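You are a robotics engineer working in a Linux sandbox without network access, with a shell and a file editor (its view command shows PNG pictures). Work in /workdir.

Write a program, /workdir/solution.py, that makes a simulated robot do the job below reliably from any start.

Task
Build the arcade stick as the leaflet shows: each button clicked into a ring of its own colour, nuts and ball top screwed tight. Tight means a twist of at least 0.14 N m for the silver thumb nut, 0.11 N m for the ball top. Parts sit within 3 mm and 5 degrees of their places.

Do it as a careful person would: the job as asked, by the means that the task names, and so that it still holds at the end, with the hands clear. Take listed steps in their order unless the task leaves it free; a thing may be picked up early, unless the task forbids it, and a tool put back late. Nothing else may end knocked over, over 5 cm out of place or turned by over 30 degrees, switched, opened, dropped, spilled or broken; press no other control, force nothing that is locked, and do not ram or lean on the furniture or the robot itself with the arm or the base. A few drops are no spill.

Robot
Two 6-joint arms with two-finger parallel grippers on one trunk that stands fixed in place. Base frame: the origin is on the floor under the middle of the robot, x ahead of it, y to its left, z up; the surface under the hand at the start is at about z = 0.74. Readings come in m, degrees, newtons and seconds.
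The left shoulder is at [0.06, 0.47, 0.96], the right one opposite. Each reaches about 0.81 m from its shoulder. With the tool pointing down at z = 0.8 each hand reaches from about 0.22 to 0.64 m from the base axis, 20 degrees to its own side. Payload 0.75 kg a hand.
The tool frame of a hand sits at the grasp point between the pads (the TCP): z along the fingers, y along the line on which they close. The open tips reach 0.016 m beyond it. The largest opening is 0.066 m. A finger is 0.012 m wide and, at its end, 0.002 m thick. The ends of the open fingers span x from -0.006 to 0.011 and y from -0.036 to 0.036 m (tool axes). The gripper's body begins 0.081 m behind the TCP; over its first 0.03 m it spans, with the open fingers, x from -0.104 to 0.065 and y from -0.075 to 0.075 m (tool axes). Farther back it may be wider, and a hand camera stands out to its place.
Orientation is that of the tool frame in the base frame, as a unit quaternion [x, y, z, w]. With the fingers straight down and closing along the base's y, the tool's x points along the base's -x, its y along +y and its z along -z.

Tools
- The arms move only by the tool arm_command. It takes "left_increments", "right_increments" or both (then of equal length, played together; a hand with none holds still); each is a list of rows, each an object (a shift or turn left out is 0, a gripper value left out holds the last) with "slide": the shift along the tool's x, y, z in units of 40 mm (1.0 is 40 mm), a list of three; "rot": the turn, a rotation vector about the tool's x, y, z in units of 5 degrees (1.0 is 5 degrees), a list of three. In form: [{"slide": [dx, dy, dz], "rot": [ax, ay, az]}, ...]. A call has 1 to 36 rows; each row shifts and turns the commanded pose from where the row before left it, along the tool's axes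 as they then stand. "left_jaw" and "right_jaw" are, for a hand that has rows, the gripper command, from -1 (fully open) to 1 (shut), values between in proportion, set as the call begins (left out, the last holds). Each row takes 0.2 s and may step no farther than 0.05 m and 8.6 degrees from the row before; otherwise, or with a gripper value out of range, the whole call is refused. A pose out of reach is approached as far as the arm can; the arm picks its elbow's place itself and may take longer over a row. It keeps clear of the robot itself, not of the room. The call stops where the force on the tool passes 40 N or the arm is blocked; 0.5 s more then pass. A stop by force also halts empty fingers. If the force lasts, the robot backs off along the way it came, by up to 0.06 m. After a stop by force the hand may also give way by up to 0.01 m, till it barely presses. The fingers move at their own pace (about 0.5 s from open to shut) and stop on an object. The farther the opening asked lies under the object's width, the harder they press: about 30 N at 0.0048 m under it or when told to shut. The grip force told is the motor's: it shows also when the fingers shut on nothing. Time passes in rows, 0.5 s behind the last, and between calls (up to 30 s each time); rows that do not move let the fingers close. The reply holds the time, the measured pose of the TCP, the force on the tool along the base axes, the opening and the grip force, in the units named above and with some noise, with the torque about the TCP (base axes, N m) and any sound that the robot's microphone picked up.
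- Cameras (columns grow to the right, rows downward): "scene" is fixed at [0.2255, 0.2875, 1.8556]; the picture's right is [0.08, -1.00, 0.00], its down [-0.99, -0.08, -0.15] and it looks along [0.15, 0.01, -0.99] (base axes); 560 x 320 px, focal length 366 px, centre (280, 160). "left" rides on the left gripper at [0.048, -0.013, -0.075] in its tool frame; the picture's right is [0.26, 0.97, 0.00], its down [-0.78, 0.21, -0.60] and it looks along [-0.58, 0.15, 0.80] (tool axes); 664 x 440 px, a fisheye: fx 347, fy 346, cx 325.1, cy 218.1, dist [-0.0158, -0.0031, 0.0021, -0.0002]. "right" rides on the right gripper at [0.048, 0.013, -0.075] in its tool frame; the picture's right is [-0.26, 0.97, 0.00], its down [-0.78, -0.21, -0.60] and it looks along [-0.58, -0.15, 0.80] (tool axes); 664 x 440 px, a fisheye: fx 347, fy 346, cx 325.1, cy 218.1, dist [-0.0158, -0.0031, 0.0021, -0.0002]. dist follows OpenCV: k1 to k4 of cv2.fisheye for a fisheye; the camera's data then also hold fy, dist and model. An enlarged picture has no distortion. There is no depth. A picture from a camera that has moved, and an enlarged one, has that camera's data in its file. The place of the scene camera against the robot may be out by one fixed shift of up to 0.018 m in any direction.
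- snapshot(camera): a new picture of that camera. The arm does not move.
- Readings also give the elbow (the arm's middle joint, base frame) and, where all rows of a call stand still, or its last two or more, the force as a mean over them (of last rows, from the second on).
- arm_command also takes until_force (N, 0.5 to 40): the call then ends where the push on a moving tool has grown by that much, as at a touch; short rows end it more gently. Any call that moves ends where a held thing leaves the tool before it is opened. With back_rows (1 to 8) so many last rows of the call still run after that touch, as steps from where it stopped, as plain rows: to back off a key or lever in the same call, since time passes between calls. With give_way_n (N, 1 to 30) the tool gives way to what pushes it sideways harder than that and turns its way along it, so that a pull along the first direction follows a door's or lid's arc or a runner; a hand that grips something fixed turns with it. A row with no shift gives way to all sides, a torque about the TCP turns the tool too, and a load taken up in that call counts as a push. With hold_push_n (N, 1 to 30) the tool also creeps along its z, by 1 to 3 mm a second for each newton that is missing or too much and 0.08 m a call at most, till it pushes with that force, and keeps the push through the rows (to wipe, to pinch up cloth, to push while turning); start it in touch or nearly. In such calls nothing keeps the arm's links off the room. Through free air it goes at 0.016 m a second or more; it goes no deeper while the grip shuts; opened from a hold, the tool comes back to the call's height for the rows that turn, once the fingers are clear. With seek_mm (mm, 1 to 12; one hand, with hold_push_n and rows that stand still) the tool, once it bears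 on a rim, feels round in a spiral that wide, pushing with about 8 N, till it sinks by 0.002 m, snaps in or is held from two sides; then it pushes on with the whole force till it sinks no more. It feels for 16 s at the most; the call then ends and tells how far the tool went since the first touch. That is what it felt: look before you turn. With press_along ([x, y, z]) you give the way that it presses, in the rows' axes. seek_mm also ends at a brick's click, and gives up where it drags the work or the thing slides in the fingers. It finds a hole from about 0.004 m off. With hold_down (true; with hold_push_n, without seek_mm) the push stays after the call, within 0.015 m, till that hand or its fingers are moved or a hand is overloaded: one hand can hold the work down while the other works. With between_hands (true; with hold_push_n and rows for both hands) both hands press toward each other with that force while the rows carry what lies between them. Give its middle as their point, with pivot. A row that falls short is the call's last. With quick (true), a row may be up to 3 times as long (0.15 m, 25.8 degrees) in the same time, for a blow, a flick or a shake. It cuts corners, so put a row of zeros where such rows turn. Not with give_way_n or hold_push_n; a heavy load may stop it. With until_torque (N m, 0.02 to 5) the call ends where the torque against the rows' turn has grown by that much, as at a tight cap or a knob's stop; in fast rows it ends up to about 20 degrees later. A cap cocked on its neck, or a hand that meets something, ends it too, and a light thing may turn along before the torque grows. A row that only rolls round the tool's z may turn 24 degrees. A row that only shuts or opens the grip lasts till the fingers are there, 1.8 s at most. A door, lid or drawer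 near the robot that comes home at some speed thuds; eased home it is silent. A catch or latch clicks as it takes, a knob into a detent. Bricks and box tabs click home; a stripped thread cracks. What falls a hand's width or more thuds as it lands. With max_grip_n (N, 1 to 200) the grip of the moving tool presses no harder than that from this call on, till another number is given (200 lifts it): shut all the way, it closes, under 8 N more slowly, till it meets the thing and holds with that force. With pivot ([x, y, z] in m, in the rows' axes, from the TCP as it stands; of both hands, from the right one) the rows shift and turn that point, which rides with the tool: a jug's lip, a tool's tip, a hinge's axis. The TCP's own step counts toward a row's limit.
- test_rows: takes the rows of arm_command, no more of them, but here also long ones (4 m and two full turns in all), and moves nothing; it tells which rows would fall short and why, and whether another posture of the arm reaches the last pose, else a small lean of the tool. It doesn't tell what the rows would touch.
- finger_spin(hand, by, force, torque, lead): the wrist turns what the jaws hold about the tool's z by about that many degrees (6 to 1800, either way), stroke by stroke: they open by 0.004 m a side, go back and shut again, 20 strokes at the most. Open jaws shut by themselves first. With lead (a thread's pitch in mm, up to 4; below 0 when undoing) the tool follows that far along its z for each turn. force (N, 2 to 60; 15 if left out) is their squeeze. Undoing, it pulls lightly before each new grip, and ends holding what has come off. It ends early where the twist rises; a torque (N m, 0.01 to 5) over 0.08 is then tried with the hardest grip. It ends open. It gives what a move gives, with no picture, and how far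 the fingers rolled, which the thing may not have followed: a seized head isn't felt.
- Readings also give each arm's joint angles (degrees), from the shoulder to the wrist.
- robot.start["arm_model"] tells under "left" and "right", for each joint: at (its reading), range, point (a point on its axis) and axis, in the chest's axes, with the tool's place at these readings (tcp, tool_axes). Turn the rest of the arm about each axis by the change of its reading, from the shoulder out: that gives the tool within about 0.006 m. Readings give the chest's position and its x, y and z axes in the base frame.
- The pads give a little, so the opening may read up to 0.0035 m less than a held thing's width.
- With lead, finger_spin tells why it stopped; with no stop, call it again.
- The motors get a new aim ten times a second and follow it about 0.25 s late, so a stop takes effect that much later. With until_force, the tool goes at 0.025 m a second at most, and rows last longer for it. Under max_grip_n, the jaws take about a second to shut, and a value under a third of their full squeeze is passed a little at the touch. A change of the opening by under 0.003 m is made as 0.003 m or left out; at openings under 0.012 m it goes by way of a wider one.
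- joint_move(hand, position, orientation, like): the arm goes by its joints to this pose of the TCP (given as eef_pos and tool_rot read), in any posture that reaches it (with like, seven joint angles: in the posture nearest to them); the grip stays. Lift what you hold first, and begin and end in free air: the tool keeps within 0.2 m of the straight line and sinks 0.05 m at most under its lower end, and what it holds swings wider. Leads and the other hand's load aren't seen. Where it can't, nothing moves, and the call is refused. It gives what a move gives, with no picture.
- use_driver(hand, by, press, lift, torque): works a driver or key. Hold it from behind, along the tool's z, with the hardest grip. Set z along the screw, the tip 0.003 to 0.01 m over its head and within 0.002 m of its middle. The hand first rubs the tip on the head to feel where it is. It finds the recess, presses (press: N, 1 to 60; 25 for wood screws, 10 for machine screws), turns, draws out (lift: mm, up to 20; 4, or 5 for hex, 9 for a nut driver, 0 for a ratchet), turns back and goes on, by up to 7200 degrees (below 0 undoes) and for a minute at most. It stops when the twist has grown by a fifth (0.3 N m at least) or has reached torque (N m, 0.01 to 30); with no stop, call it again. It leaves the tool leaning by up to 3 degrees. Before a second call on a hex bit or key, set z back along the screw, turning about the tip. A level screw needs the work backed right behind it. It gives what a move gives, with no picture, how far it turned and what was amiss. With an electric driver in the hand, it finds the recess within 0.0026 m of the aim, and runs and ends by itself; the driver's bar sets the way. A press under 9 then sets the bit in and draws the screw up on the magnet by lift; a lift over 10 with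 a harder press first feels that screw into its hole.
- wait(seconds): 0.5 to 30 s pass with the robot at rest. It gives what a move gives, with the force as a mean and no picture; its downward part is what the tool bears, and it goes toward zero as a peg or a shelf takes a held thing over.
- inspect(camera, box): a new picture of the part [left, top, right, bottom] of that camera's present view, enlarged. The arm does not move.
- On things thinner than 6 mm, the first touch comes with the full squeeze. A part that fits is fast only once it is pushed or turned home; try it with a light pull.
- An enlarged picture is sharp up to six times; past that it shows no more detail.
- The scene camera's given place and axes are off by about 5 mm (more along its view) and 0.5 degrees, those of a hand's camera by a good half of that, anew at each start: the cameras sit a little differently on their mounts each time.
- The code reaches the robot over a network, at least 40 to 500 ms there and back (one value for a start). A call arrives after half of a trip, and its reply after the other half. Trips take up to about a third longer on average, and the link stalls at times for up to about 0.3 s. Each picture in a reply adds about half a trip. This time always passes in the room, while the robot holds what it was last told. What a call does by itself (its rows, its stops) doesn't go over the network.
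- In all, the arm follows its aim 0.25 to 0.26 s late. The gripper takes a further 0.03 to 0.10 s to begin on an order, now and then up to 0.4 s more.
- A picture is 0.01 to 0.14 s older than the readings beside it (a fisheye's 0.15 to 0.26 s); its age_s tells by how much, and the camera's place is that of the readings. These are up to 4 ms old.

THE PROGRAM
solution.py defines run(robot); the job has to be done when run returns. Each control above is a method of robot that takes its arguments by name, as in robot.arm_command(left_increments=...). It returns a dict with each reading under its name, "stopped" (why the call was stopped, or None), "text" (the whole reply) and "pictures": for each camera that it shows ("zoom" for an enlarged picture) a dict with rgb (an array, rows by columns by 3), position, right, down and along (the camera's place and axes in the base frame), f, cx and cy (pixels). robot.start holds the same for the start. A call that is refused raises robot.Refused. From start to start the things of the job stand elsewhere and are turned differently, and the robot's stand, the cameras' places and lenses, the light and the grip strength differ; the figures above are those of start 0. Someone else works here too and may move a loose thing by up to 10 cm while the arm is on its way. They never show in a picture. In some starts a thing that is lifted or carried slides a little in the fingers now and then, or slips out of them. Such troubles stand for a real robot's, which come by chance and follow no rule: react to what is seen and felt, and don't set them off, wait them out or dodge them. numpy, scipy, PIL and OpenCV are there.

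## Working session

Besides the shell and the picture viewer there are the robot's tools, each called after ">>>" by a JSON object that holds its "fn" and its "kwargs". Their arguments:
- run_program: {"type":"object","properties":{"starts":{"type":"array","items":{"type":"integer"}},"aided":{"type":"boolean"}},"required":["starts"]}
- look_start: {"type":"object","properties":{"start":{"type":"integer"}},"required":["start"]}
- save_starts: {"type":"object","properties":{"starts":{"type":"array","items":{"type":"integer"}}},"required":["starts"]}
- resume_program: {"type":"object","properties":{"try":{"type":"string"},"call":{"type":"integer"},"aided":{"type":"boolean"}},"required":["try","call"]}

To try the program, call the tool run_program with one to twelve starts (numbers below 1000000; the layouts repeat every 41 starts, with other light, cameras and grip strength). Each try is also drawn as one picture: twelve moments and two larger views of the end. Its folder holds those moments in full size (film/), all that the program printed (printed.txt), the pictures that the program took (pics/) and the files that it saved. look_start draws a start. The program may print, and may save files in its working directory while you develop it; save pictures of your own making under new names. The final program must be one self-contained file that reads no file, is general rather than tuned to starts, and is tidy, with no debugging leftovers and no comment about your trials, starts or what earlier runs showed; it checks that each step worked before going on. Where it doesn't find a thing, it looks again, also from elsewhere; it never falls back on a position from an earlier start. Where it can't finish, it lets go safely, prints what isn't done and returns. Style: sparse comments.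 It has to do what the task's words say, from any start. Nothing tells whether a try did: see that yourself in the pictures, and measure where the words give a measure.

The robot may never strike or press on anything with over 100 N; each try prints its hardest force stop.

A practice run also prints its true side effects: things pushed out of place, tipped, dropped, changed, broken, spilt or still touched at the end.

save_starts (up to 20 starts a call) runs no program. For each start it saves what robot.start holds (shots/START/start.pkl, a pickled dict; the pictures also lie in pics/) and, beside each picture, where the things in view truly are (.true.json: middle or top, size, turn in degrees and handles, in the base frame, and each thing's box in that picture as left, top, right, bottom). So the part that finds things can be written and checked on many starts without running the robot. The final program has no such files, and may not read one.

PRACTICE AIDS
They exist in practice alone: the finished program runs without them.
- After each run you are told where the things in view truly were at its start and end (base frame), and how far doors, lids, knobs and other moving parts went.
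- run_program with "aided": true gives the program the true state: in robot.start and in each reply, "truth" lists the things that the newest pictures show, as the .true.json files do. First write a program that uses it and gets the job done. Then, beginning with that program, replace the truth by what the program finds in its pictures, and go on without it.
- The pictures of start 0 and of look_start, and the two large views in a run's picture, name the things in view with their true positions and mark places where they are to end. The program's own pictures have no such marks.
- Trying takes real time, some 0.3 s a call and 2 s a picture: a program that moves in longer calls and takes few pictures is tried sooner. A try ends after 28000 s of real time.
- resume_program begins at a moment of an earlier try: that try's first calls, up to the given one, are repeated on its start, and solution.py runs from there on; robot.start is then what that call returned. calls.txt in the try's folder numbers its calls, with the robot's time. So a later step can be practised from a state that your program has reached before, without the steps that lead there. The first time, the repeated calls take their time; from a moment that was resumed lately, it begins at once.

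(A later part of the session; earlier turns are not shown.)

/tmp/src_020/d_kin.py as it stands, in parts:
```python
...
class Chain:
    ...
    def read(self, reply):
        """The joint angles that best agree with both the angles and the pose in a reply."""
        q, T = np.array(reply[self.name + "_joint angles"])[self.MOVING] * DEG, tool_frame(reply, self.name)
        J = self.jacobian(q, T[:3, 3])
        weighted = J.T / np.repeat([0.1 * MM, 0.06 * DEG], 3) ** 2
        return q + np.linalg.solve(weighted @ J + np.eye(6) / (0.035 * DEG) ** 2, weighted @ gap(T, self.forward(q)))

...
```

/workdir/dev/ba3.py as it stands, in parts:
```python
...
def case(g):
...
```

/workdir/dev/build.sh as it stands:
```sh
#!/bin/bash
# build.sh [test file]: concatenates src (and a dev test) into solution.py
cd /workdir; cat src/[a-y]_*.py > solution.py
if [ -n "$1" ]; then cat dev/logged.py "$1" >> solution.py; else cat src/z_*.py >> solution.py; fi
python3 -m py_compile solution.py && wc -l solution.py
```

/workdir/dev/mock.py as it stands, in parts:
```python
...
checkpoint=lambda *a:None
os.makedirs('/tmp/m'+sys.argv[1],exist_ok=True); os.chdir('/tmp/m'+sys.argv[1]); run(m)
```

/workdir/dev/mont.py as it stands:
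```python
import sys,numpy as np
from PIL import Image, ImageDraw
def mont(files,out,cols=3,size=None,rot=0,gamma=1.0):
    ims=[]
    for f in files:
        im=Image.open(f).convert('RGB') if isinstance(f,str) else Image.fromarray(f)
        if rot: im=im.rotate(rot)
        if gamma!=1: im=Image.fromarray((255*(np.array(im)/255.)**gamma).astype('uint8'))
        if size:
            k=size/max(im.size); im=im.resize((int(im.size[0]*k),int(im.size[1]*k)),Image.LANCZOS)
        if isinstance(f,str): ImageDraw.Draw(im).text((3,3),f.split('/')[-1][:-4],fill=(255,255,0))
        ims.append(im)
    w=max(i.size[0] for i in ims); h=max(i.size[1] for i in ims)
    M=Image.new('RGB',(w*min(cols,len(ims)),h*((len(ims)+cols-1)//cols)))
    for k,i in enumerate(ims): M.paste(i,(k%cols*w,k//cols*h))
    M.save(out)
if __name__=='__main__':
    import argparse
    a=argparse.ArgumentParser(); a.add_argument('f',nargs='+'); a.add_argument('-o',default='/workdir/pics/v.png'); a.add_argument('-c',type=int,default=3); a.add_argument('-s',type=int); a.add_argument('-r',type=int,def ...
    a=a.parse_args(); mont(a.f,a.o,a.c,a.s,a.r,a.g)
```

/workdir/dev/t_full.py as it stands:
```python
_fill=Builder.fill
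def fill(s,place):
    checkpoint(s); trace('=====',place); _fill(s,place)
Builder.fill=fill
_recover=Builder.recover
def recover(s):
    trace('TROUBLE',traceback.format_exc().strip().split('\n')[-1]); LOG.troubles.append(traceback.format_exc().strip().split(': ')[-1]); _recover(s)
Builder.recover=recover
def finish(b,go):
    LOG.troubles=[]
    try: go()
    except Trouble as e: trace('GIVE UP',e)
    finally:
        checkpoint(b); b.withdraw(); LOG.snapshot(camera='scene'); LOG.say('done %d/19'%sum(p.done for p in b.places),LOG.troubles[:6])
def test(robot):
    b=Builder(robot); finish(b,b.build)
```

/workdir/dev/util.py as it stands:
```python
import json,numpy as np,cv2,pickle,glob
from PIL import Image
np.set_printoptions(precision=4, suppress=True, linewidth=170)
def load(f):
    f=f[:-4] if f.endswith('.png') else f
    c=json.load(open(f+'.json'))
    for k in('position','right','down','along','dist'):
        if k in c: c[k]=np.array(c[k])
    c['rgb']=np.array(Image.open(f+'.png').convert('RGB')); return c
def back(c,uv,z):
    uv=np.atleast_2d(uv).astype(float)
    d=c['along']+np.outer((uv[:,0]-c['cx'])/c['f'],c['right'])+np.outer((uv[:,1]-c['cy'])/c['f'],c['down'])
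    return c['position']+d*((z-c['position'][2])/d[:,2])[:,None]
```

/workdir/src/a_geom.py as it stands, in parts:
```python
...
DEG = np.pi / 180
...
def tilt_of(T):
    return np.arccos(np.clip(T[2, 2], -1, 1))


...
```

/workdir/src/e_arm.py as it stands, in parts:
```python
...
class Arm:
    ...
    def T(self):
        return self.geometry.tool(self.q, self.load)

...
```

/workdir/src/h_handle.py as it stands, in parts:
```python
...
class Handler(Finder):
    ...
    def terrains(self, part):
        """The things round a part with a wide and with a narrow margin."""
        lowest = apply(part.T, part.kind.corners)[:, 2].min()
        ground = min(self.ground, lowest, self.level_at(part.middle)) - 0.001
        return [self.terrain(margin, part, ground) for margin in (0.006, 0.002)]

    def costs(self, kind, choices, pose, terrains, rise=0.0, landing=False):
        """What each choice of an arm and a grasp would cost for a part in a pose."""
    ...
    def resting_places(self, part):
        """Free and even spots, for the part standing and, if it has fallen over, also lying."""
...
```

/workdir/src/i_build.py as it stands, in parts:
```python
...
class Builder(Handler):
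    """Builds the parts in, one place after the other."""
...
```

```bash
cd /workdir; cat > /tmp/dbg.py <<'E'
src=open('/workdir/dev/mock.py').read().replace("os.makedirs('/tmp/m'",'''
_nm=Builder.next_move
def nm(s,part,goal,rise,fussy):
    try: return _nm(s,part,goal,rise,fussy)
    except Trouble:
        k=part.kind; t=s.terrains(part); ch=list(itertools.product(s.arms,k.grasps+k.makeshift))
        a,b=s.costs(k,ch,part.T,t),s.costs(k,ch,goal,t,rise)
        print(k.name,tilt_of(part.T)/DEG,part.T[:3,3],'case',s.case.T[:3,3],'start',[(ch[i][0].hand[0],i%(len(ch)//2),round(a[i],1)) for i in np.flatnonzero(np.isfinite(a))],'end',[(ch[i][0].hand[0],i%(len(ch)//2),round(b[i],1)) for i in np.flatnonzero(np.isfinite(b))],len(s.resting_places(part)),file=sys.stderr); os._exit(0)
Builder.next_move=nm
_rec=Builder.recover
def rec(s):
    if 'out of reach' in traceback.format_exc(): print(traceback.format_exc(),file=sys.stderr); os._exit(0)
    _rec(s)
Builder.recover=rec
os.makedirs('/tmp/m\'''')
exec(src)
E
dev/build.sh dev/t_full.py; (for n in 1 6 12 18; do python3 /tmp/dbg.py $n > /tmp/dbg$n.txt 2>&1; done) > /dev/null 2>&1 &
sleep 1; echo started
```

```text
2132 solution.py
started
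```

>>> {"fn": "run_program", "kwargs": {"starts": [0,3,8], "aided": true}}

```text
start 0: the program ran to its end; ended at 1722 s after 1425 calls; force stops 0; side effects: none; picture: runs/023_start0/film.png
truly, at the start (base frame, m): steel weight middle [0.564, 0.295, 0.756], turned 81.0 degrees; encoder board middle [0.602, 0.475, 0.755], turned 154.0 degrees; lever unit middle [0.562, 0.71, 0.794], turned -85.0 degrees; button panel middle [0.405, 0.628, 0.772], turned -90.0 degrees; dust washer middle [0.57, 0.128, 0.761], turned 90.0 degrees; shaft sleeve middle [0.319, 0.005, 0.762], turned 149.0 degrees; silver thumb nut middle [0.452, 0.157, 0.755], turned -133.0 degrees; silver thumb nut middle [0.485, 0.073, 0.755], turned 90.0 degrees; silver thumb nut middle [0.526, -0.052, 0.755], turned 16.0 degrees; silver thumb nut middle [0.309, -0.088, 0.755], turned 110.0 degrees; red arcade button middle [0.332, 0.071, 0.763], turned 156.0 degrees; red arcade button middle [0.517, 0.024, 0.763], turned -63.0 degrees; yellow arcade button middle [0.318, 0.143, 0.763], turned -155.0 degrees; yellow arcade button middle [0.434, -0.078, 0.763], turned 44.0 degrees; green arcade button middle [0.522, -0.101, 0.763], turned -94.0 degrees; green arcade button middle [0.298, 0.25, 0.763], turned -123.0 degrees
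truly, at the end (base frame, m): lever unit middle [0.442, 0.407, 0.8], turned -180.0 degrees; button panel middle [0.443, 0.329, 0.802], turned -90.0 degrees; dust washer middle [0.442, 0.407, 0.805], turned 90.0 degrees; shaft sleeve middle [0.442, 0.407, 0.821], turned -165.0 degrees; silver thumb nut middle [0.376, 0.444, 0.811], turned -72.0 degrees; silver thumb nut middle [0.508, 0.445, 0.811], turned 130.0 degrees; silver thumb nut middle [0.377, 0.212, 0.811], turned 30.0 degrees; silver thumb nut middle [0.509, 0.213, 0.811], turned 128.0 degrees; red arcade button middle [0.458, 0.345, 0.799], turned -158.0 degrees; red arcade button middle [0.416, 0.344, 0.799], turned -17.0 degrees; yellow arcade button middle [0.468, 0.307, 0.799], turned -156.0 degrees; yellow arcade button middle [0.426, 0.307, 0.799], turned 74.0 degrees; green arcade button middle [0.426, 0.269, 0.799], turned -8.0 degrees; green arcade button middle [0.468, 0.269, 0.799], turned -139.0 degrees; blue arcade button middle [0.421, 0.23, 0.799], turned -80.0 degrees; blue arcade button middle [0.463, 0.231, 0.799], turned 61.0 degrees
done 18/19 ['the ball top is not where it was', 'the ball top is not where it was', 'the ball top is not where it was', 'the ball top is not where it was', 'the ball top is not where it was', 'the fingers missed the ball top']
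real 3087 s, sim 1722 s

start 3: the program ran to its end; ended at 936 s after 608 calls; force stops 0; side effects: none; picture: runs/023_start3/film.png
truly, at the start (base frame, m): steel weight middle [0.604, 0.117, 0.756], turned 125.0 degrees; lever unit middle [0.578, 0.511, 0.794], turned 67.0 degrees; button panel middle [0.405, 0.378, 0.772], turned -90.0 degrees; dust washer middle [0.57, -0.122, 0.761], turned 90.0 degrees; shaft sleeve middle [0.516, -0.29, 0.762], turned 90.0 degrees; silver thumb nut middle [0.454, -0.12, 0.755], turned 86.0 degrees; silver thumb nut middle [0.544, -0.177, 0.755], turned 136.0 degrees; silver thumb nut middle [0.513, -0.24, 0.755], turned 173.0 degrees; silver thumb nut middle [0.488, -0.338, 0.755], turned 90.0 degrees; red arcade button middle [0.408, -0.139, 0.763], turned 67.0 degrees; red arcade button middle [0.478, -0.294, 0.763], turned 177.0 degrees; yellow arcade button middle [0.311, -0.084, 0.763], turned 108.0 degrees; yellow arcade button middle [0.415, -0.307, 0.763], turned 90.0 degrees; green arcade button middle [0.418, -0.21, 0.763], turned 77.0 degrees; green arcade button middle [0.304, 0.074, 0.763], turned 115.0 degrees; blue arcade button middle [0.579, -0.24, 0.763], turned -179.0 degrees
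truly, at the end (base frame, m): steel weight middle [0.408, 0.038, 0.762], turned -90.0 degrees; encoder board middle [0.474, 0.038, 0.765], turned 90.0 degrees; lever unit middle [0.441, 0.156, 0.8], turned 0.0 degrees; button panel middle [0.441, 0.077, 0.802], turned -90.0 degrees; dust washer middle [0.57, -0.122, 0.761], turned 90.0 degrees; shaft sleeve middle [0.516, -0.29, 0.762], turned 90.0 degrees; silver thumb nut middle [0.375, 0.194, 0.811], turned -54.0 degrees; silver thumb nut middle [0.544, -0.177, 0.755], turned 136.0 degrees; silver thumb nut middle [0.513, -0.24, 0.755], turned 173.0 degrees; silver thumb nut middle [0.488, -0.338, 0.755], turned 90.0 degrees; red arcade button middle [0.408, -0.139, 0.763], turned 67.0 degrees; red arcade button middle [0.478, -0.294, 0.763], turned 177.0 degrees; yellow arcade button middle [0.311, -0.084, 0.763], turned 108.0 degrees; yellow arcade button middle [0.415, -0.307, 0.763], turned 90.0 degrees; green arcade button middle [0.304, 0.074, 0.763], turned 115.0 degrees; blue arcade button middle [0.579, -0.24, 0.763], turned -179.0 degrees
done 5/19 ['the arm was blocked; the commanded pose is now the measured one', 'the weight is not where it was', 'the weight is not where it was', 'the nut cannot be brought to its place', 'the nut cannot be brought to its place', 'the nut cannot be brought to its place']
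real 1388 s, sim 936 s

start 8: the program ran to its end; ended at 488 s after 261 calls; force stops 0; side effects: none; picture: runs/023_start8/film.png
truly, at the start (base frame, m): steel weight middle [0.544, 0.086, 0.756], turned -141.0 degrees; encoder board middle [0.563, 0.386, 0.755], turned 17.0 degrees; lever unit middle [0.493, 0.458, 0.794], turned -93.0 degrees; button panel middle [0.355, 0.428, 0.772], turned -90.0 degrees; dust washer middle [0.52, -0.072, 0.761], turned 90.0 degrees; shaft sleeve middle [0.42, -0.144, 0.762], turned 164.0 degrees; silver thumb nut middle [0.408, -0.036, 0.755], turned 2.0 degrees; silver thumb nut middle [0.486, -0.12, 0.755], turned -45.0 degrees; silver thumb nut middle [0.541, -0.217, 0.755], turned -169.0 degrees; silver thumb nut middle [0.549, -0.141, 0.755], turned -27.0 degrees; red arcade button middle [0.349, -0.13, 0.763], turned -8.0 degrees; red arcade button middle [0.353, -0.182, 0.763], turned -13.0 degrees; yellow arcade button middle [0.272, 0.064, 0.763], turned 80.0 degrees; yellow arcade button middle [0.423, -0.229, 0.763], turned -157.0 degrees; green arcade button middle [0.284, -0.254, 0.763], turned -156.0 degrees; green arcade button middle [0.528, -0.34, 0.756], turned 39.0 degrees
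truly, at the end (base frame, m): steel weight middle [0.544, 0.086, 0.756], turned -141.0 degrees; encoder board middle [0.423, 0.088, 0.765], turned -90.0 degrees; lever unit middle [0.493, 0.458, 0.794], turned -93.0 degrees; button panel middle [0.355, 0.428, 0.772], turned -90.0 degrees; dust washer middle [0.52, -0.072, 0.761], turned 90.0 degrees; shaft sleeve middle [0.42, -0.144, 0.762], turned 164.0 degrees; silver thumb nut middle [0.408, -0.036, 0.755], turned 2.0 degrees; silver thumb nut middle [0.486, -0.12, 0.755], turned -45.0 degrees; silver thumb nut middle [0.541, -0.217, 0.755], turned -169.0 degrees; silver thumb nut middle [0.549, -0.141, 0.755], turned -27.0 degrees; red arcade button middle [0.349, -0.13, 0.763], turned -8.0 degrees; red arcade button middle [0.353, -0.182, 0.763], turned -13.0 degrees; yellow arcade button middle [0.272, 0.064, 0.763], turned 80.0 degrees; yellow arcade button middle [0.423, -0.229, 0.763], turned -157.0 degrees; green arcade button middle [0.284, -0.254, 0.763], turned -156.0 degrees; green arcade button middle [0.528, -0.34, 0.756], turned 39.0 degrees
done 1/19 ['the weight cannot be brought to its place', 'the weight cannot be brought to its place', 'the weight cannot be brought to its place', 'the weight cannot be brought to its place', 'the weight cannot be brought to its place', 'the weight cannot be brought to its place']
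real 647 s, sim 488 s
```

```bash
cd /workdir; cat /tmp/dbg{1,6,12,18}.txt | cut -c1-400; grep -n "=====\|TROUBLE" runs/023_start0/log.txt | cut -c1-150
```

```text
button 84.0 [ 0.3465 -0.1546  0.7559] case [0.4384 0.3288 0.7516] start [] end [('l', np.int64(2), np.float64(2.5)), ('l', np.int64(3), np.float64(1.7)), ('l', np.int64(4), np.float64(0.8)), ('l', np.int64(5), np.float64(0.0)), ('l', np.int64(6), np.float64(0.8)), ('l', np.int64(7), np.float64(1.7)), ('l', np.int64(8), np.float64(2.5)), ('l', np.int64(9), np.float64(4.3)), ('l', np.int64(10), np.f
washer 0.0 [ 0.5717 -0.0207  0.7611] case [0.4417 0.1793 0.7516] start [('r', np.int64(1), np.float64(3.3)), ('r', np.int64(2), np.float64(2.5)), ('r', np.int64(8), np.float64(4.1)), ('r', np.int64(9), np.float64(4.3))] end [('l', np.int64(1), np.float64(3.4)), ('l', np.int64(2), np.float64(2.5)), ('l', np.int64(3), np.float64(1.7)), ('l', np.int64(4), np.float64(0.8)), ('l', np.int64(5), np.float
Traceback (most recent call last):
  File "solution.py", line 1868, in fill
  File "solution.py", line 1978, in click
  File "solution.py", line 1187, in travel
  File "solution.py", line 975, in way
  File "solution.py", line 918, in joints
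Trouble: a pose is out of reach

weight 0.0 [0.6094 0.2517 0.7468] case [0.4904 0.2777 0.7488] start [] end [('l', np.int64(4), np.float64(3.9)), ('l', np.int64(5), np.float64(1.0)), ('l', np.int64(6), np.float64(3.9))] 48
153: 143  220s ===== the board at (34, -40) mm in the case
178: 177  260s ===== the weight at (-33, -40) mm in the case
214: 242  341s ===== the lever unit at (0, 78) mm in the case
236: 277  385s ===== the panel at (0, 0) mm in the case
257: 308  423s ===== the nut at (-66, 116) mm in the case
341: 440  575s ===== the nut at (66, 116) mm in the case
425: 571  728s ===== the nut at (-66, -116) mm in the case
515: 720  907s ===== the nut at (66, -116) mm in the case
600: 851 1062s ===== the button at (15, 16) mm in the case
625: 885 1099s ===== the button at (-27, 16) mm in the case
647: 918 1136s ===== the button at (25, -22) mm in the case
676: 956 1177s ===== the button at (-17, -22) mm in the case
708:1016 1250s ===== the button at (25, -60) mm in the case
734:1050 1288s ===== the button at (-17, -60) mm in the case
766:1108 1359s ===== the button at (19, -98) mm in the case
793:1144 1397s ===== the button at (-23, -98) mm in the case
815:1176 1432s ===== the washer at (0, 78) mm in the case
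842:1214 1473s ===== the sleeve at (0, 78) mm in the case
873:1256 1518s ===== the ball top at (0, 78) mm in the case
911:1331 1623s TROUBLE <run_path>.Trouble: the ball top is not where it was
917:1342 1634s TROUBLE <run_path>.Trouble: the ball top is not where it was
924:1356 1649s TROUBLE <run_path>.Trouble: the ball top is not where it was
930:1367 1659s TROUBLE <run_path>.Trouble: the ball top is not where it was
936:1378 1670s TROUBLE <run_path>.Trouble: the ball top is not where it was
944:1397 1692s TROUBLE <run_path>.Trouble: the fingers missed the ball top
949:1406 1701s TROUBLE <run_path>.Trouble: the ball top is not where it was
955:1417 1712s TROUBLE <run_path>.Trouble: the ball top is not where it was
```

View /workdir/runs/023_start0/film.png

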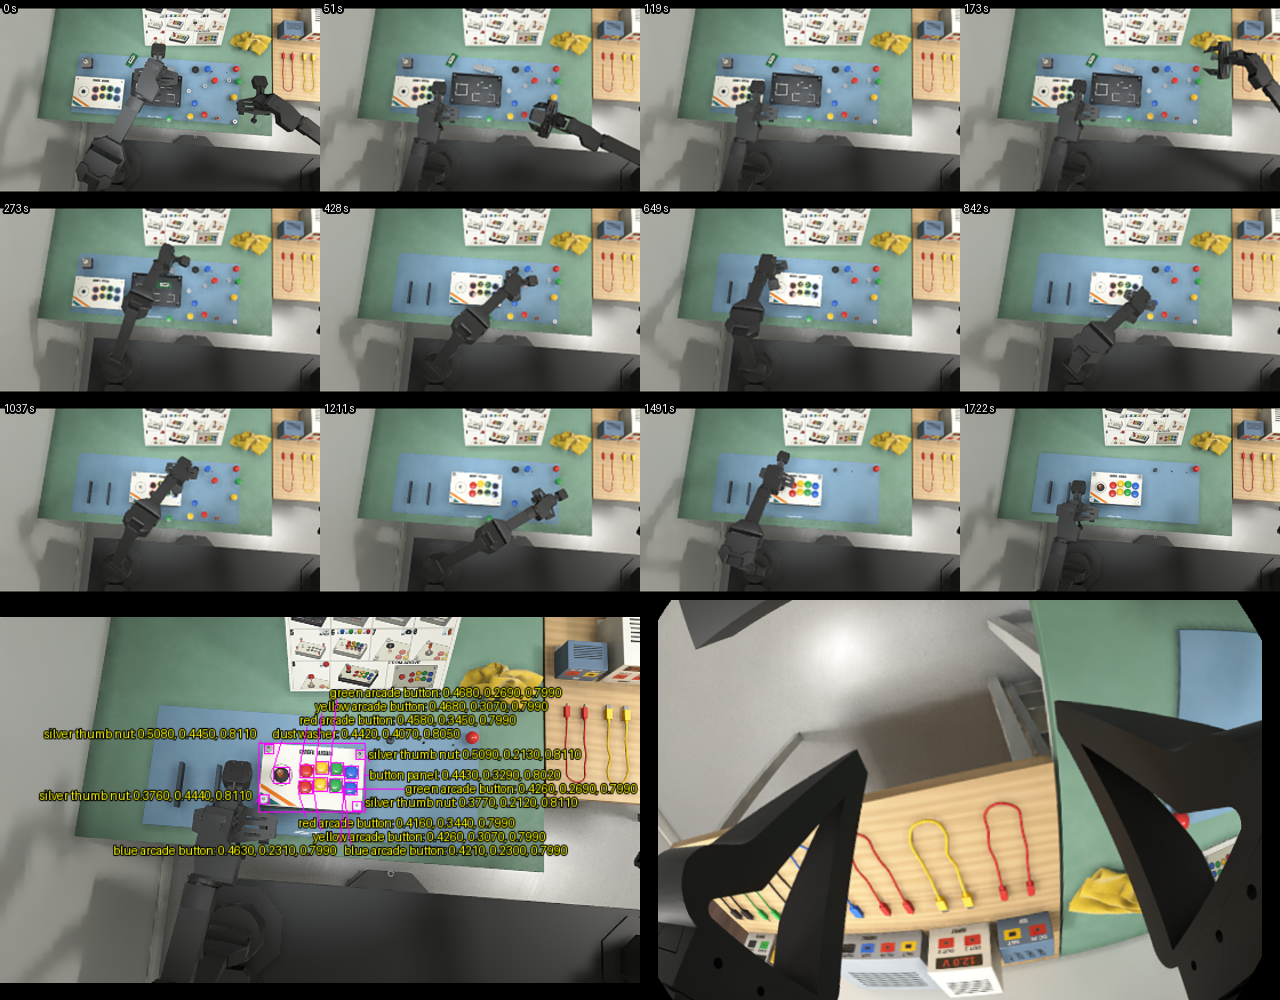

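```bash
cd /workdir; sed -n 873,960p runs/023_start0/log.txt | grep -v "stops so far" | cut -c1-150; grep -n "ball" runs/023_start0/log.txt | head -20 | cut -c1-150
```

```text
1256 1518s ===== the ball top at (0, 78) mm in the case
1258 1520s survey left [0.02 0.28 0.  ] left 285 ['ball top']
1260 1523s survey left [-0.06  0.36  0.  ] left 262 ['ball top']
1262 1525s survey left [-0.1   0.12  0.  ] left 249 ['ball top']
1264 1528s survey left [-0.14 -0.04  0.  ] left 233 ['ball top']
1266 1530s survey left [-0.1  -0.24  0.  ] left 202 ['ball top']
1268 1532s survey left [ 0.06 -0.32  0.  ] left 162 ['ball top']
1270 1534s survey left [ 0.14 -0.32  0.  ] left 153 ['ball top']
1272 1537s survey left [0.14 0.   0.  ] left 140 ['ball top']
1274 1539s survey left [0.1  0.04 0.  ] left 137 ['ball top']
1276 1542s survey left [0.22 0.28 0.  ] left 116 ['ball top']
1278 1544s survey left [0.26 0.44 0.  ] left 93 ['ball top']
1280 1547s survey left [-0.1   0.44  0.  ] left 83 ['ball top']
1282 1549s survey left [-0.1   0.52  0.  ] left 79 ['ball top']
1284 1553s survey left [-0.1  0.   0. ] left 77 ['ball top']
1286 1555s survey left [ 0.1  -0.04  0.  ] left 75 ['ball top']
1288 1558s survey left [-0.02 -0.28  0.  ] left 69 ['ball top']
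1291 1563s survey right [-0.14 -0.52  0.  ] left 47 ['ball top']
1293 1566s survey right [ 0.22 -0.52  0.  ] left 31 ['ball top']
1295 1569s survey right [ 0.26 -0.36  0.  ] left 25 ['ball top']
1298 1576s survey left [ 0.22 -0.28  0.  ] left 23 ['ball top']
1300 1578s survey left [ 0.22 -0.12  0.  ] left 20 ['ball top']
1302 1580s survey left [0.22 0.04 0.  ] left 16 ['ball top']
1304 1582s survey left [0.26 0.16 0.  ] left 14 ['ball top']
1306 1585s survey left [-0.02  0.16  0.  ] left 13 ['ball top']
1308 1588s survey left [-0.1  -0.08  0.  ] left 11 ['ball top']
1310 1590s survey left [ 0.22 -0.04  0.  ] left 10 ['ball top']
1312 1593s survey left [ 0.3  -0.32  0.  ] left 8 ['ball top']
1315 1600s survey right [ 0.34 -0.44  0.  ] left 6 ['ball top']
1318 1607s survey left [ 0.22 -0.2   0.  ] left 5 ['ball top']
1320 1610s survey left [0.22 0.12 0.  ] left 4 ['ball top']
1322 1612s survey left [0.34 0.16 0.  ] left 3 ['ball top']
1324 1614s survey left [0.3  0.56 0.  ] left 0 ['ball top']
1326 1618s   ident ball top tilt 0 filled 0.55 merit 0.51 yellow 0.87/137 [-16.1 -21.4  -1.3   0.    0.    0. ] pic1326
1328 1620s   ident ball top tilt 0 filled 0.55 merit 0.38 red 0.74/137 [22.5 14.5 -1.2  0.   0.   0. ] pic1328
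1328 1620s route ball top left [0. 0. 0.] [0.409 0.343 0.8  ] [0.438 0.407 0.839] 1.004
1330 1623s measure ball top 0.34/137 [-1.3  2.2 -1.9  0.   0.  -0. ] pic1330
the ball top is not where it was; trying again
1331 1623s TROUBLE <run_path>.Trouble: the ball top is not where it was
1337 1630s track left 0.84/555 [ 0.   0.   0.6  0.  -0.  -0. ] pic1337
1339 1632s   ident ball top tilt 0 filled 0.55 merit 0.40 red 0.76/137 [23.2 14.5 -2.2  0.   0.   0. ] pic1339
1339 1632s route ball top left [0. 0. 0.] [0.41  0.343 0.799] [0.438 0.407 0.839] 0.3055
1341 1634s measure ball top 0.29/137 [-2.7  4.8 -3.4  0.   0.  -0. ] pic1341
the ball top is not where it was; trying again
1342 1634s TROUBLE <run_path>.Trouble: the ball top is not where it was
1348 1641s track left 0.85/575 [-0.  -0.2  0.5 -0.   0.   0. ] pic1348
1350 1643s   ident ball top tilt 0 filled 0.55 merit 0.35 red 0.71/137 [23.2 14.8 -1.4  0.   0.   0. ] pic1350
1350 1643s route ball top left [0. 0. 0.] [0.41  0.343 0.8  ] [0.438 0.406 0.839] 1.539
1352 1645s measure ball top 0.37/137 [ 3.6  6.6 -3.   0.   0.   0. ] pic1352
1355 1649s measure ball top 0.21/137 [-3.8 -7.8 -2.9 -0.   0.   0. ] pic1355
the ball top is not where it was; trying again
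1356 1649s TROUBLE <run_path>.Trouble: the ball top is not where it was
1362 1655s track left 0.85/584 [-0.2 -0.1  0.4  0.  -0.  -0. ] pic1362
1364 1657s   ident ball top tilt 0 filled 0.55 merit 0.56 red 0.92/137 [13.9 15.  -1.7  0.   0.   0. ] pic1364
1364 1657s route ball top left [0. 0. 0.] [0.453 0.343 0.8  ] [0.438 0.406 0.839] 0.2521
1366 1659s measure ball top 0.26/137 [-2.5  3.4 -5.2  0.   0.   0. ] pic1366
the ball top is not where it was; trying again
1367 1659s TROUBLE <run_path>.Trouble: the ball top is not where it was
1373 1666s track left 0.80/617 [ 0.3  0.3  0.6 -0.   0.   0. ] pic1373
1375 1668s   ident ball top tilt 0 filled 0.55 merit 0.52 red 0.88/137 [13.7 14.5 -1.3  0.   0.   0. ] pic1375
1375 1668s route ball top left [0. 0. 0.] [0.453 0.343 0.8  ] [0.438 0.407 0.839] 1.917
1377 1670s measure ball top 0.33/137 [ 3.1  6.2 -3.8  0.  -0.  -0. ] pic1377
the ball top is not where it was; trying again
1378 1670s TROUBLE <run_path>.Trouble: the ball top is not where it was
1384 1677s track left 0.88/581 [ 0.1  0.1  0.7  0.   0.  -0. ] pic1384
1386 1678s   ident ball top tilt 0 filled 0.55 merit 0.52 red 0.88/137 [13.7 14.4 -1.5  0.   0.   0. ] pic1386
1386 1678s route ball top left [0. 0. 0.] [0.453 0.343 0.8  ] [0.439 0.407 0.839] 1.651
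1388 1681s measure ball top 0.37/137 [-4.7  1.2 -3.6 -0.   0.   0. ] pic1388
1392 1685s grasp [-0.5  0.2  0.3  0.1  0.3  0.1] opening 0.042 lift 2
1393 1686s width 0.0294
the fingers missed the ball top; trying again
1397 1692s TROUBLE <run_path>.Trouble: the fingers missed the ball top
1403 1698s track left 0.83/561 [-0.3 -0.5  0.6  0.   0.   0.1] pic1403
1403 1698s route ball top left [0. 0. 0.] [0.448 0.344 0.796] [0.438 0.406 0.839] 1.296
1405 1701s measure ball top 0.18/137 [ 1.9  1.5 -2.9  0.   0.   0. ] pic1405
the ball top is not where it was; trying again
1406 1701s TROUBLE <run_path>.Trouble: the ball top is not where it was
1412 1708s track left 0.86/517 [ 0.   0.2  0.6 -0.  -0.  -0.1] pic1412
1414 1709s   ident ball top tilt 0 filled 0.55 merit 0.54 red 0.90/137 [13.8 14.8 -1.7  0.   0.   0. ] pic1414
1414 1709s route ball top left [0. 0. 0.] [0.453 0.343 0.8  ] [0.438 0.406 0.839] 1.426
1416 1712s measure ball top 0.33/137 [ 3.2  6.5 -3.3  0.  -0.  -0. ] pic1416
the ball top is not where it was; trying again
1417 1712s TROUBLE <run_path>.Trouble: the ball top is not where it was
1423 1719s track left 0.86/593 [ 0.3 -0.5  0.6 -0.1  0.   0. ] pic1423
1423 1719s GIVE UP too many tries for the ball top at (0, 78) mm in the case
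1423 1719s checkpoint 1423
36:  42   62s survey left [0.02 0.28 0.  ] left 289 ['weight', 'nut', 'button', 'washer', 'sleeve', 'ball top']
49:  46   74s survey left [0.06 0.08 0.  ] left 254 ['nut', 'button', 'washer', 'sleeve', 'ball top']
50:  48   84s survey left [0.02 0.04 0.  ] left 247 ['nut', 'button', 'washer', 'sleeve', 'ball top']
51:  50   86s survey left [-0.02  0.    0.  ] left 241 ['nut', 'button', 'washer', 'sleeve', 'ball top']
65:  56   88s survey left [ 0.02 -0.08  0.  ] left 218 ['nut', 'button', 'sleeve', 'ball top']
67:  59   96s   ident ball top tilt 0 filled 0.99 merit -0.01 red 0.35/137 [-2.5  2.9  0.7  0.   0.   0. ] pic59
70:  60   96s   ident ball top tilt 0 filled 0.98 merit -0.04 red 0.32/137 [5.  1.8 1.2 0.  0.  0. ] pic60
84:  64   96s survey left [ 0.02 -0.24  0.  ] left 176 ['button', 'ball top']
94:  71  107s   ident ball top tilt 0 filled 0.87 merit -0.22 red 0.14/137 [ 0.6  0.4 -5.8  0.   0.   0. ] pic71
97:  71  107s survey right [ 0.02 -0.4   0.  ] left 140 ['ball top']
98:  73  116s survey right [-0.06 -0.44  0.  ] left 128 ['ball top']
99:  76  122s survey left [-0.06 -0.16  0.  ] left 125 ['ball top']
100:  78  124s survey left [-0.06 -0.04  0.  ] left 118 ['ball top']
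101:  80  126s survey left [-0.06  0.04  0.  ] left 115 ['ball top']
102:  82  128s survey left [-0.1   0.08  0.  ] left 113 ['ball top']
103:  84  130s survey left [0.06 0.   0.  ] left 109 ['ball top']
104:  86  132s survey left [ 0.1  -0.04  0.  ] left 106 ['ball top']
105:  88  134s survey left [-0.02  0.08  0.  ] left 103 ['ball top']
106:  90  137s survey left [-0.14  0.36  0.  ] left 97 ['ball top']
107:  92  139s survey left [-0.14  0.44  0.  ] left 91 ['ball top']
```

```bash
cd /workdir; cat dev/show.py; sed -n 1,80p dev/core.py | cut -c1-220; grep -n "def ball" -A22 src/b_view.py; grep -n "def outline" -A25 src/b_view.py; python3 dev/show.py 023_start0 71 1328 1330 -c 3 -s 420
```

```text
"""show.py RUN call[:tag] ... : pictures of a run with the fits drawn -> pics/v.png"""
import sys,pickle,glob,cv2,numpy as np,os,argparse
sys.path.insert(0,'/workdir/dev'); from mont import mont
a=argparse.ArgumentParser(); a.add_argument('run'); a.add_argument('calls',nargs='+'); a.add_argument('-c',type=int,default=3); a.add_argument('-s',type=int,default=520); a.add_argument('-n',action='store_true'); a=a.parse_args()
os.system('rm -f /workdir/pics/v.png'); ims=[]; run=a.run
for c in a.calls:
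    if '/' in c: run,c=c.split('/')
    d=glob.glob('/workdir/runs/'+run)[0]; F=pickle.load(open(d+'/fits.pkl','rb')); c=int(c)
    L=pickle.load(open(d+'/log.pkl','rb')); f=sorted((f for f in glob.glob(d+'/pics/*.png') if '/000_' not in f),key=lambda f:int(f.split('/')[-1].split('_')[0]))[sum(bool(x[3]) for x in L[:c])-1]; im=cv2.imread(f)[...,::-1]; im=(255*(im/255.)**.75).astype('u1'); im=cv2.resize(im,None,fx=2,fy=2,interpolation=cv2.INTER_CUBIC)
    for i,x in enumerate([x for x in F if x['call']==c and not a.n]):
        for u in x['uv']: cv2.circle(im,tuple(np.round(((u+.5)*2-.5)*16).astype(int)),28,[(255,0,255),(0,255,255),(255,255,0)][i%3],-1,cv2.LINE_AA,4)
    cv2.putText(im,str(c),(8,40),0,1.4,(255,255,0),3); ims.append(im)
mont(ims,'/workdir/pics/v.png',a.c,a.s)
import glob as _g
for _f in sorted(_g.glob('/workdir/src/[a-y]_*.py')):
    exec(compile(open(_f).read(),_f,'exec'))
def trace(*a): pass
import sys; sys.path.insert(0,'/workdir/dev')
from util import *
from mont import mont
def camT(c): return frame(c['position'],Rotation.from_matrix(np.c_[c['right'],c['down'],c['along']]).as_matrix())
def draw(view,items,k=1,gamma=0.7):
    im=(255*(view.rgb/255.)**gamma).astype('u1'); im=cv2.resize(im,None,fx=k,fy=k,interpolation=cv2.INTER_CUBIC)
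    for i,(sh,T) in enumerate(items):
        _,uv,_,_=visible_edges(view,sh,T)
        for u in uv: cv2.circle(im,tuple(np.round(((u+0.5)*k-0.5)*16).astype(int)),14,[(255,0,255),(0,255,255),(255,255,0)][i%3],-1,cv2.LINE_AA,4)
    return im
def shots(run):
    """(file, hand, picture, last readings) for each picture of an old-style log"""
    L=pickle.load(open(f'/workdir/runs/{run}/log.pkl','rb'))
    F=[f for f in sorted(glob.glob(f'/workdir/runs/{run}/pics/*.png')) if '/000_' not in f]; out=[]
    for n,k,r,p in L:
        if 'left_eef_pos' in r: last=r
        if n in('inspect','snapshot'): f=F[len(out)]; out.append((f,k['camera'],load(f),last))
    return out
def toolT(r,h): return frame(r[h+'_eef_pos'],Rotation.from_quat(r[h+'_tool_rot']).as_matrix())
U=np.array([1e3,1e3,1e3,57.296,57.296,57.296])
class Replay:
    """Arms for a logged run; view(i) gives picture i under the present calibration."""
    def __init__(s,run):
        s.S=shots(run); f=f'/workdir/runs/{run}/start.pkl'
        import os
        s.start=pickle.load(open(f if os.path.exists(f) else f'/workdir/shots/{run.split("start")[1]}/start.pkl','rb'))
        s.arms={h:Arm(s,h) for h in HANDS}; s.cal=Calibration([a.geometry for a in s.arms.values()])
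    def snapshot(s,camera): return {'pictures':{camera:s.pic}}
    def view(s,i):
        f,h,s.pic,r=s.S[i]; a=s.arms[h]; a.note(r); v=a.picture(); v.arm=a; v.file=f; return v
def tri(obs):
    A=np.zeros((3,3)); b=np.zeros(3)
    for v,uv in obs: d=v.rays(np.array(uv,float)-0.5); P=np.eye(3)-np.outer(d,d); A+=P; b+=P@v.eye
    X=np.linalg.solve(A,b); return X,max(norm(np.cross(X-v.eye,v.rays(np.array(uv,float)-0.5))) for v,uv in obs)*1e3
_cache={}
def runlog(run):
    if run not in _cache:
        d=_g.glob('/workdir/runs/'+run)[0]; L=pickle.load(open(d+'/log.pkl','rb'))
        F=sorted((f for f in _g.glob(d+'/pics/*.png') if '/000_' not in f),key=lambda f:int(f.split('/')[-1].split('_')[0]))
        _cache[run]=L,dict(zip([i+1 for i,x in enumerate(L) if x[3]],F)),pickle.load(open(d+'/fits.pkl','rb'))
    return _cache[run]
def fitview(run,x):
    """the view of a traced fit, with the fingers as blockers"""
    L,F,_=runlog(run); c=x['call']; hand=L[c-1][1]['camera']; v=View(load(F[c]),x['cam'])
    v.width=next(r[hand+'_gripper_width'] for _,_,r,_ in L[c-1::-1] if hand+'_gripper_width' in r); v.hand=hand; v.posture=x['posture']
    if 'tool' in x: v.tool=x['tool']; v.blockers=[(fingers(v.width,.7),v.tool)]
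    return v
def resid(view,shape,T,k=1.5,reach=4):
    """edge samples coloured: green found, red off (drawn with their offset x5), blue no contrast"""
    im=cv2.resize((255*(view.rgb/255.)**.7).astype('u1'),None,fx=k,fy=k,interpolation=cv2.INTER_CUBIC)
    _,uv,n,pol=visible_edges(view,shape,T); off,con=view.edges_across(uv,n,reach,pol)
    j=(np.clip((con-.06)/.35,0,1)/(1+(off/1.5)**2)**2).argmax(1); o=off[np.arange(len(j)),j]; c=con[np.arange(len(j)),j]
    P=lambda u:tuple(np.round(((u+.5)*k-.5)*16).astype(int))
    for u,m,a,b in zip(uv,n,o,c):
        col=(0,90,255) if b<.12 else (0,255,0) if abs(a)<.5 else (255,0,0)
        cv2.circle(im,P(u),20,col,-1,cv2.LINE_AA,4)
        if b>=.12: cv2.line(im,P(u),P(u+5*a*m),col,1,cv2.LINE_AA,4)
    return im
192:    def ball(self, radius, z):
193-        self.balls.append((radius * MM, z * MM * UP))
194-        self.solids.append(Hull(np.vstack([(ring(12) * np.cos(a) + np.sin(a) * UP) * radius + z * UP
195-                                           for a in np.linspace(-1.4, 1.4, 7)])))
196-        return self
197-
198-    def hides(self, eye, P):
199-        hidden = np.zeros(len(P), bool)
200-        for solid in self.solids:
201-            hidden |= solid.hides(eye, P, self.skin)
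202-        return hidden
203-
204-    def outline(self, eye):
205-        """The edge samples that an eye at this place can see."""
206-        sight, rounded = eye - self.samples[:, :3], self.samples[:, 10]
207-        rim = (rounded * sight[:, 2] > 0) != (np.sum(sight * self.samples[:, 6:9], 1) > 0)
208-        facing = np.sum(unit(eye - self.grooves[:, :3]) * self.grooves[:, 6:9], 1) > 0.7
209-        parts = [self.samples[rim | (rounded == 0), :10], self.grooves[facing]]
210-        for radius, z, at in self.rounds:
211-            flat = (eye - at) * [1, 1, 0]
212-            count = max(2, round((z[1] - z[0]) / MM / self.pitch))
213-            share = (np.arange(count) + 0.5) / count
214-            cosine = radius / max(norm(flat), 1e-6)
204:    def outline(self, eye):
205-        """The edge samples that an eye at this place can see."""
206-        sight, rounded = eye - self.samples[:, :3], self.samples[:, 10]
207-        rim = (rounded * sight[:, 2] > 0) != (np.sum(sight * self.samples[:, 6:9], 1) > 0)
208-        facing = np.sum(unit(eye - self.grooves[:, :3]) * self.grooves[:, 6:9], 1) > 0.7
209-        parts = [self.samples[rim | (rounded == 0), :10], self.grooves[facing]]
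210-        for radius, z, at in self.rounds:
211-            flat = (eye - at) * [1, 1, 0]
212-            count = max(2, round((z[1] - z[0]) / MM / self.pitch))
213-            share = (np.arange(count) + 0.5) / count
214-            cosine = radius / max(norm(flat), 1e-6)
215-            for side in (-1, 1) if abs(cosine) < 0.9 else ():
216-                out = rot_z(side * np.arccos(cosine)) @ unit(flat)
217-                points = at + out * radius + np.outer(z[0] + share * (z[1] - z[0]), UP)
218-                parts.append(np.c_[points, np.tile([*UP, *out, 0], (count, 1))])
219-        for radius, at in self.balls:
220-            towards, sine = unit(eye - at), radius / norm(eye - at)
221-            out = ring(round(2 * np.pi * radius / MM / self.pitch)) @ swing(UP, towards).T
222-            points = at + radius * (sine * towards + np.sqrt(1 - sine ** 2) * out)
223-            parts.append(np.c_[points, np.cross(towards, out), out, np.zeros(len(out))])
224-        samples = np.vstack(parts)
225-        samples = samples[~self.hides(eye, samples[:, :3])]
226-        if not len(self.grooves):
227-            return samples
228-        cells = np.round(unit(samples[:, :3] - eye) @ swing(UP, -unit(eye))[:, :2] * norm(eye) / (self.pitch * MM))
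229-        return samples[np.unique(cells @ [1, 4096], return_index=True)[1]]
```

View /workdir/pics/v.png

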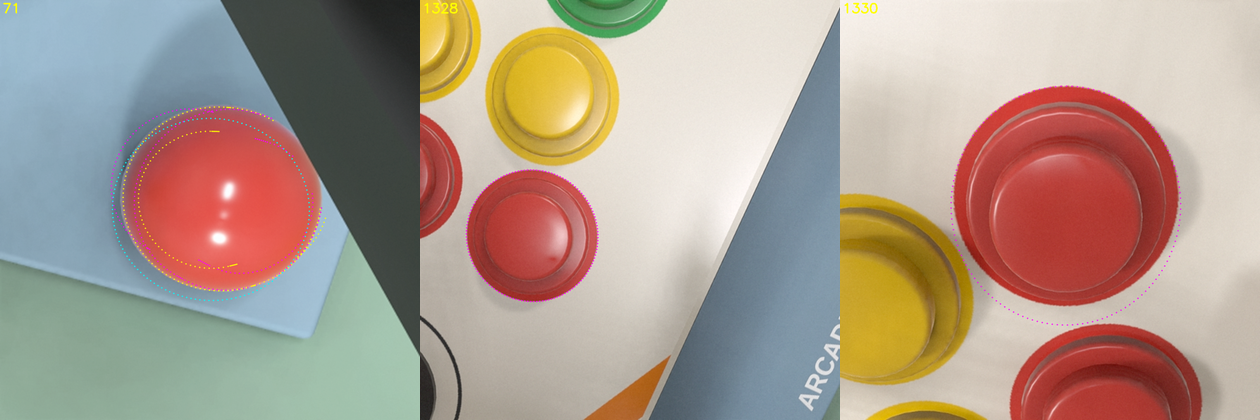

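```bash
cd /workdir; grep -h "ident ball" runs/022_*/log.txt runs/023_*/log.txt | awk '$11>-0.1 || 1' | cut -c1-130 | sort -k11 -n -r | head -0; for d in runs/022_* runs/023_*; do grep -H "ident ball" $d/log.txt | grep " red " | cut -c6-150 | sort -t' ' -k12 | awk '{print}' | sed 's/log.txt: *//; s/ident ball top tilt 0//' | head -4; done | cut -c1-120; sed -n 229,356p src/b_view.py
```

```text
023_start0/71  107s    filled 0.87 merit -0.22 red 0.14/137 [ 0.6  0.4 -5.8  0.   0.   0. ] pic71
023_start0/1350 1643s    filled 0.55 merit 0.35 red 0.71/137 [23.2 14.8 -1.4  0.   0.   0. ] pic1350
023_start0/1328 1620s    filled 0.55 merit 0.38 red 0.74/137 [22.5 14.5 -1.2  0.   0.   0. ] pic1328
023_start0/1339 1632s    filled 0.55 merit 0.40 red 0.76/137 [23.2 14.5 -2.2  0.   0.   0. ] pic1339
023_start3/64  111s    filled 0.94 merit -0.18 red 0.18/137 [-3.3  6.9  1.8  0.   0.   0. ] pic64
023_start3/77  129s    filled 0.96 merit -0.06 red 0.30/137 [ 0.1  1.  -8.1  0.   0.   0. ] pic77
023_start3/63  111s    filled 0.98 merit 0.23 red 0.59/137 [-7.3  5.9  2.8  0.   0.   0. ] pic63
023_start3/74  125s    filled 0.98 merit 0.26 red 0.62/137 [-4.7 -0.2 -3.9  0.   0.   0. ] pic74
023_start8/66  143s    filled 0.88 merit 0.17 red 0.53/137 [-1.5  1.6 -6.   0.   0.   0. ] pic66
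023_start8/73  156s    filled 0.99 merit 0.02 red 0.38/137 [-0.6  1.  -6.2  0.   0.   0. ] pic73
023_start8/75  156s    filled 1.00 merit 0.04 red 0.40/137 [-0.1 -0.2 -7.7  0.   0.   0. ] pic75
        return samples[np.unique(cells @ [1, 4096], return_index=True)[1]]


class Fit:
    """A shape's fitted place, what the picture told about it, and the share of its edges found."""

    def __init__(self, T, information=None, score=0.0, count=0):
        self.T, self.score, self.count = T, score, count
        self.information = np.zeros((6, 6)) if information is None else information


def visible_edges(view, shape, T):
    samples = shape.outline(apply(inv(T), view.eye))
    samples = samples[view.sees(apply(T, samples[:, :3]))]
    P = apply(T, samples[:, :3])
    uv = view.project(P)
    tangent = view.project(P + 1e-4 * samples[:, 3:6] @ T[:3, :3].T) - uv
    normal = unit(tangent[:, ::-1] * [1, -1])
    outward = np.sum((view.project(P + 1e-4 * samples[:, 6:9] @ T[:3, :3].T) - uv) * normal, 1)
    return samples[:, :3], uv, normal, samples[:, 9] * np.sign(outward)


def fit_shape(view, shape, T, covariance, reach, prior=None):
    """Moves a shape from T onto the picture's edges, searching `reach` metres to either side."""
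    prior = T if prior is None else prior
    stiffness = np.linalg.inv(covariance)
    scale = view.scale(T[:3, 3])
    noise = max(0.6, 0.12 * MM * scale)
    reach, finest = reach * scale, 4 * noise
    reaches = [max(reach * 0.6 ** k, finest) for k in range(max(0, int(np.log(reach / finest) / 0.51)) + 3)]
    for reach in reaches:
        points, uv, normal, polarity = visible_edges(view, shape, T)
        if len(points) < 8:
            return Fit(T)
        offsets, contrast = view.edges_across(uv, normal, reach, polarity)
        trust = np.clip((contrast - 0.06) / 0.35, 0, 1) * (0.5 + 0.5 * contrast / (contrast.max(1, keepdims=True) + 1e-6))
        rows = np.arange(len(points))
        for width in (0.6 * reach, 0.4 * reach, 0.3 * reach):
            P = apply(T, points)
            now = view.project(P)
            misses = offsets - np.sum((now - uv) * normal, 1)[:, None]
            weights = trust / (1 + (misses / width) ** 2) ** 2
            pick = weights.argmax(1)
            miss, weight = misses[rows, pick], weights[rows, pick]
            slope = np.stack([np.sum((view.project(P + 1e-5 * e) - now) * normal, 1) for e in np.eye(3)], 1) / 1e-5
            J = np.c_[slope, np.cross(P - T[:3, 3], slope)]
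            weighted = J.T * weight / (width ** 2 * max(1.0, len(points) / 60))
            information = weighted @ J
            T = nudged(T, np.linalg.solve(information + stiffness, weighted @ miss - stiffness @ gap(T, prior)))
    return Fit(T, information, float(weight.mean()), len(points))


def best_fit(view, shape, starts, covariance, reach, good=0.7, tries=8):
    """The best fit from any of the starts, shaken out of near misses along its least certain directions."""
    def merit(fit):
        return fit.score * np.sqrt(fit.count)

    best, prior = max(((fit_shape(view, shape, T, covariance, reach), T) for T in starts), key=lambda f: merit(f[0]))
    random, points = np.random.default_rng(0), shape.samples[::7, :3]
    for _ in range(tries if len(points) else 0):
        if best.score > good or not best.count:
            break
        step = np.linalg.cholesky(np.linalg.inv(best.information + np.linalg.inv(covariance))) @ random.normal(size=6)
        moves = view.project(apply(nudged(best.T, step), points)) - view.project(apply(best.T, points))
        size = np.sqrt(np.mean(moves ** 2) * 2) / view.scale(best.T[:3, 3])
        shaken = nudged(best.T, step * min(reach, 0.004) * 0.75 / size)
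        best = max(best, fit_shape(view, shape, shaken, covariance, min(reach, 0.004), prior), key=merit)
    return best


class Plan:
    """A picture laid flat on the level of a point, `half` metres to each side, for template searches."""

    def __init__(self, view, middle, half, grain):
        self.view, self.grain = view, grain
        self.shape = tuple(2 * np.ceil(np.broadcast_to(half, 2) / grain).astype(int) + 1)
        self.origin = middle - np.r_[np.array(self.shape) // 2 * grain, 0]
        self.points = self.origin + grain * np.stack([*np.indices(self.shape), np.zeros(self.shape)], -1)
        self.rgb = view.sample(view.project(self.points), 0.5 * grain * view.scale(middle))
        coarse = self.points[::3, ::3]
        seen = view.sees(coarse.reshape(-1, 3)).reshape(coarse.shape[:2]).astype(np.uint8)
        self.seen = cv2.erode(cv2.resize(seen, self.shape[::-1], interpolation=cv2.INTER_NEAREST), np.ones((5, 5))) > 0
        self.responses = None

    def flatten(self, P):
        """Where points seem to lie on the level."""
        rays = P - self.view.eye
        return self.view.eye + rays * (self.origin[2] - self.view.eye[2]) / np.minimum(rays[:, 2:], -0.01)

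    def silhouette(self, shape, T):
        mask = np.zeros(self.shape, np.uint8)
        for solid in shape.solids:
            cells = (self.flatten(apply(T, solid.corners)) - self.origin)[:, 1::-1] / self.grain
            cv2.fillConvexPoly(mask, cv2.convexHull(np.round(cells).astype(np.int32)), 1)
        return mask > 0

    def edge_responses(self):
        if self.responses is None:
            dx, dy = np.gradient(cv2.GaussianBlur(np.sqrt(self.rgb + 6), (0, 0), 0.8), axis=(0, 1))
            across = np.array([np.linalg.norm(dx * c + dy * s, axis=-1) for c, s, _ in ring(16)[:8]], np.float32)
            strength = np.clip((2 * across - 2.5 * np.roll(across, 4, 0) - 0.08) / 0.5, 0, 1)
            strength = np.array([cv2.GaussianBlur(cv2.dilate(s, np.ones((3, 3))), (0, 0), 0.8) for s in strength])
            self.responses = (strength - 0.5 * strength.mean(0)) * self.seen
        return self.responses

    def match(self, shape, T):
        """For each cell, how well the edges of a shape that is turned like T and stands there agree."""
        samples = shape.outline(apply(inv(T), self.view.eye))
        samples = samples[::len(samples) // 250 + 1]
        a, b = (self.flatten(apply(T, samples[:, :3] + d * samples[:, 3:6])) for d in (0, 1e-4))
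        bins = np.round(np.arctan2(b[:, 0] - a[:, 0], a[:, 1] - b[:, 1]) * 8 / np.pi).astype(int) % 8
        cells = np.round((a - T[:3, 3])[:, :2] / self.grain).astype(int)
        responses, total = self.edge_responses(), np.zeros(self.shape, np.float32)
        rows, columns = self.shape
        for k, (i, j) in zip(bins.tolist(), np.clip(cells, (-rows, -columns), self.shape).tolist()):
            total[max(-i, 0):rows - max(i, 0), max(-j, 0):columns - max(j, 0)] += (
                responses[k, max(i, 0):rows + min(i, 0), max(j, 0):columns + min(j, 0)])
        return total / len(cells)

    def best_places(self, shape, poses, span, count=3):
        """The best few of the poses, each shifted on the level by up to `span`."""
        found = []
        for T in poses:
            score = self.match(shape, T)
            score[np.linalg.norm(self.points[..., :2] - T[:2, 3], axis=-1) > span] = 0
            peaks = np.argwhere((score >= cv2.dilate(score, np.ones((7, 7)))) & (score > 0.6 * score.max()))
            found += [(score[i, j], frame([*self.points[i, j, :2], T[2, 3]], T[:3, :3])) for i, j in peaks]
        return [T for _, T in sorted(found, key=lambda item: -item[0])[:count]]
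```

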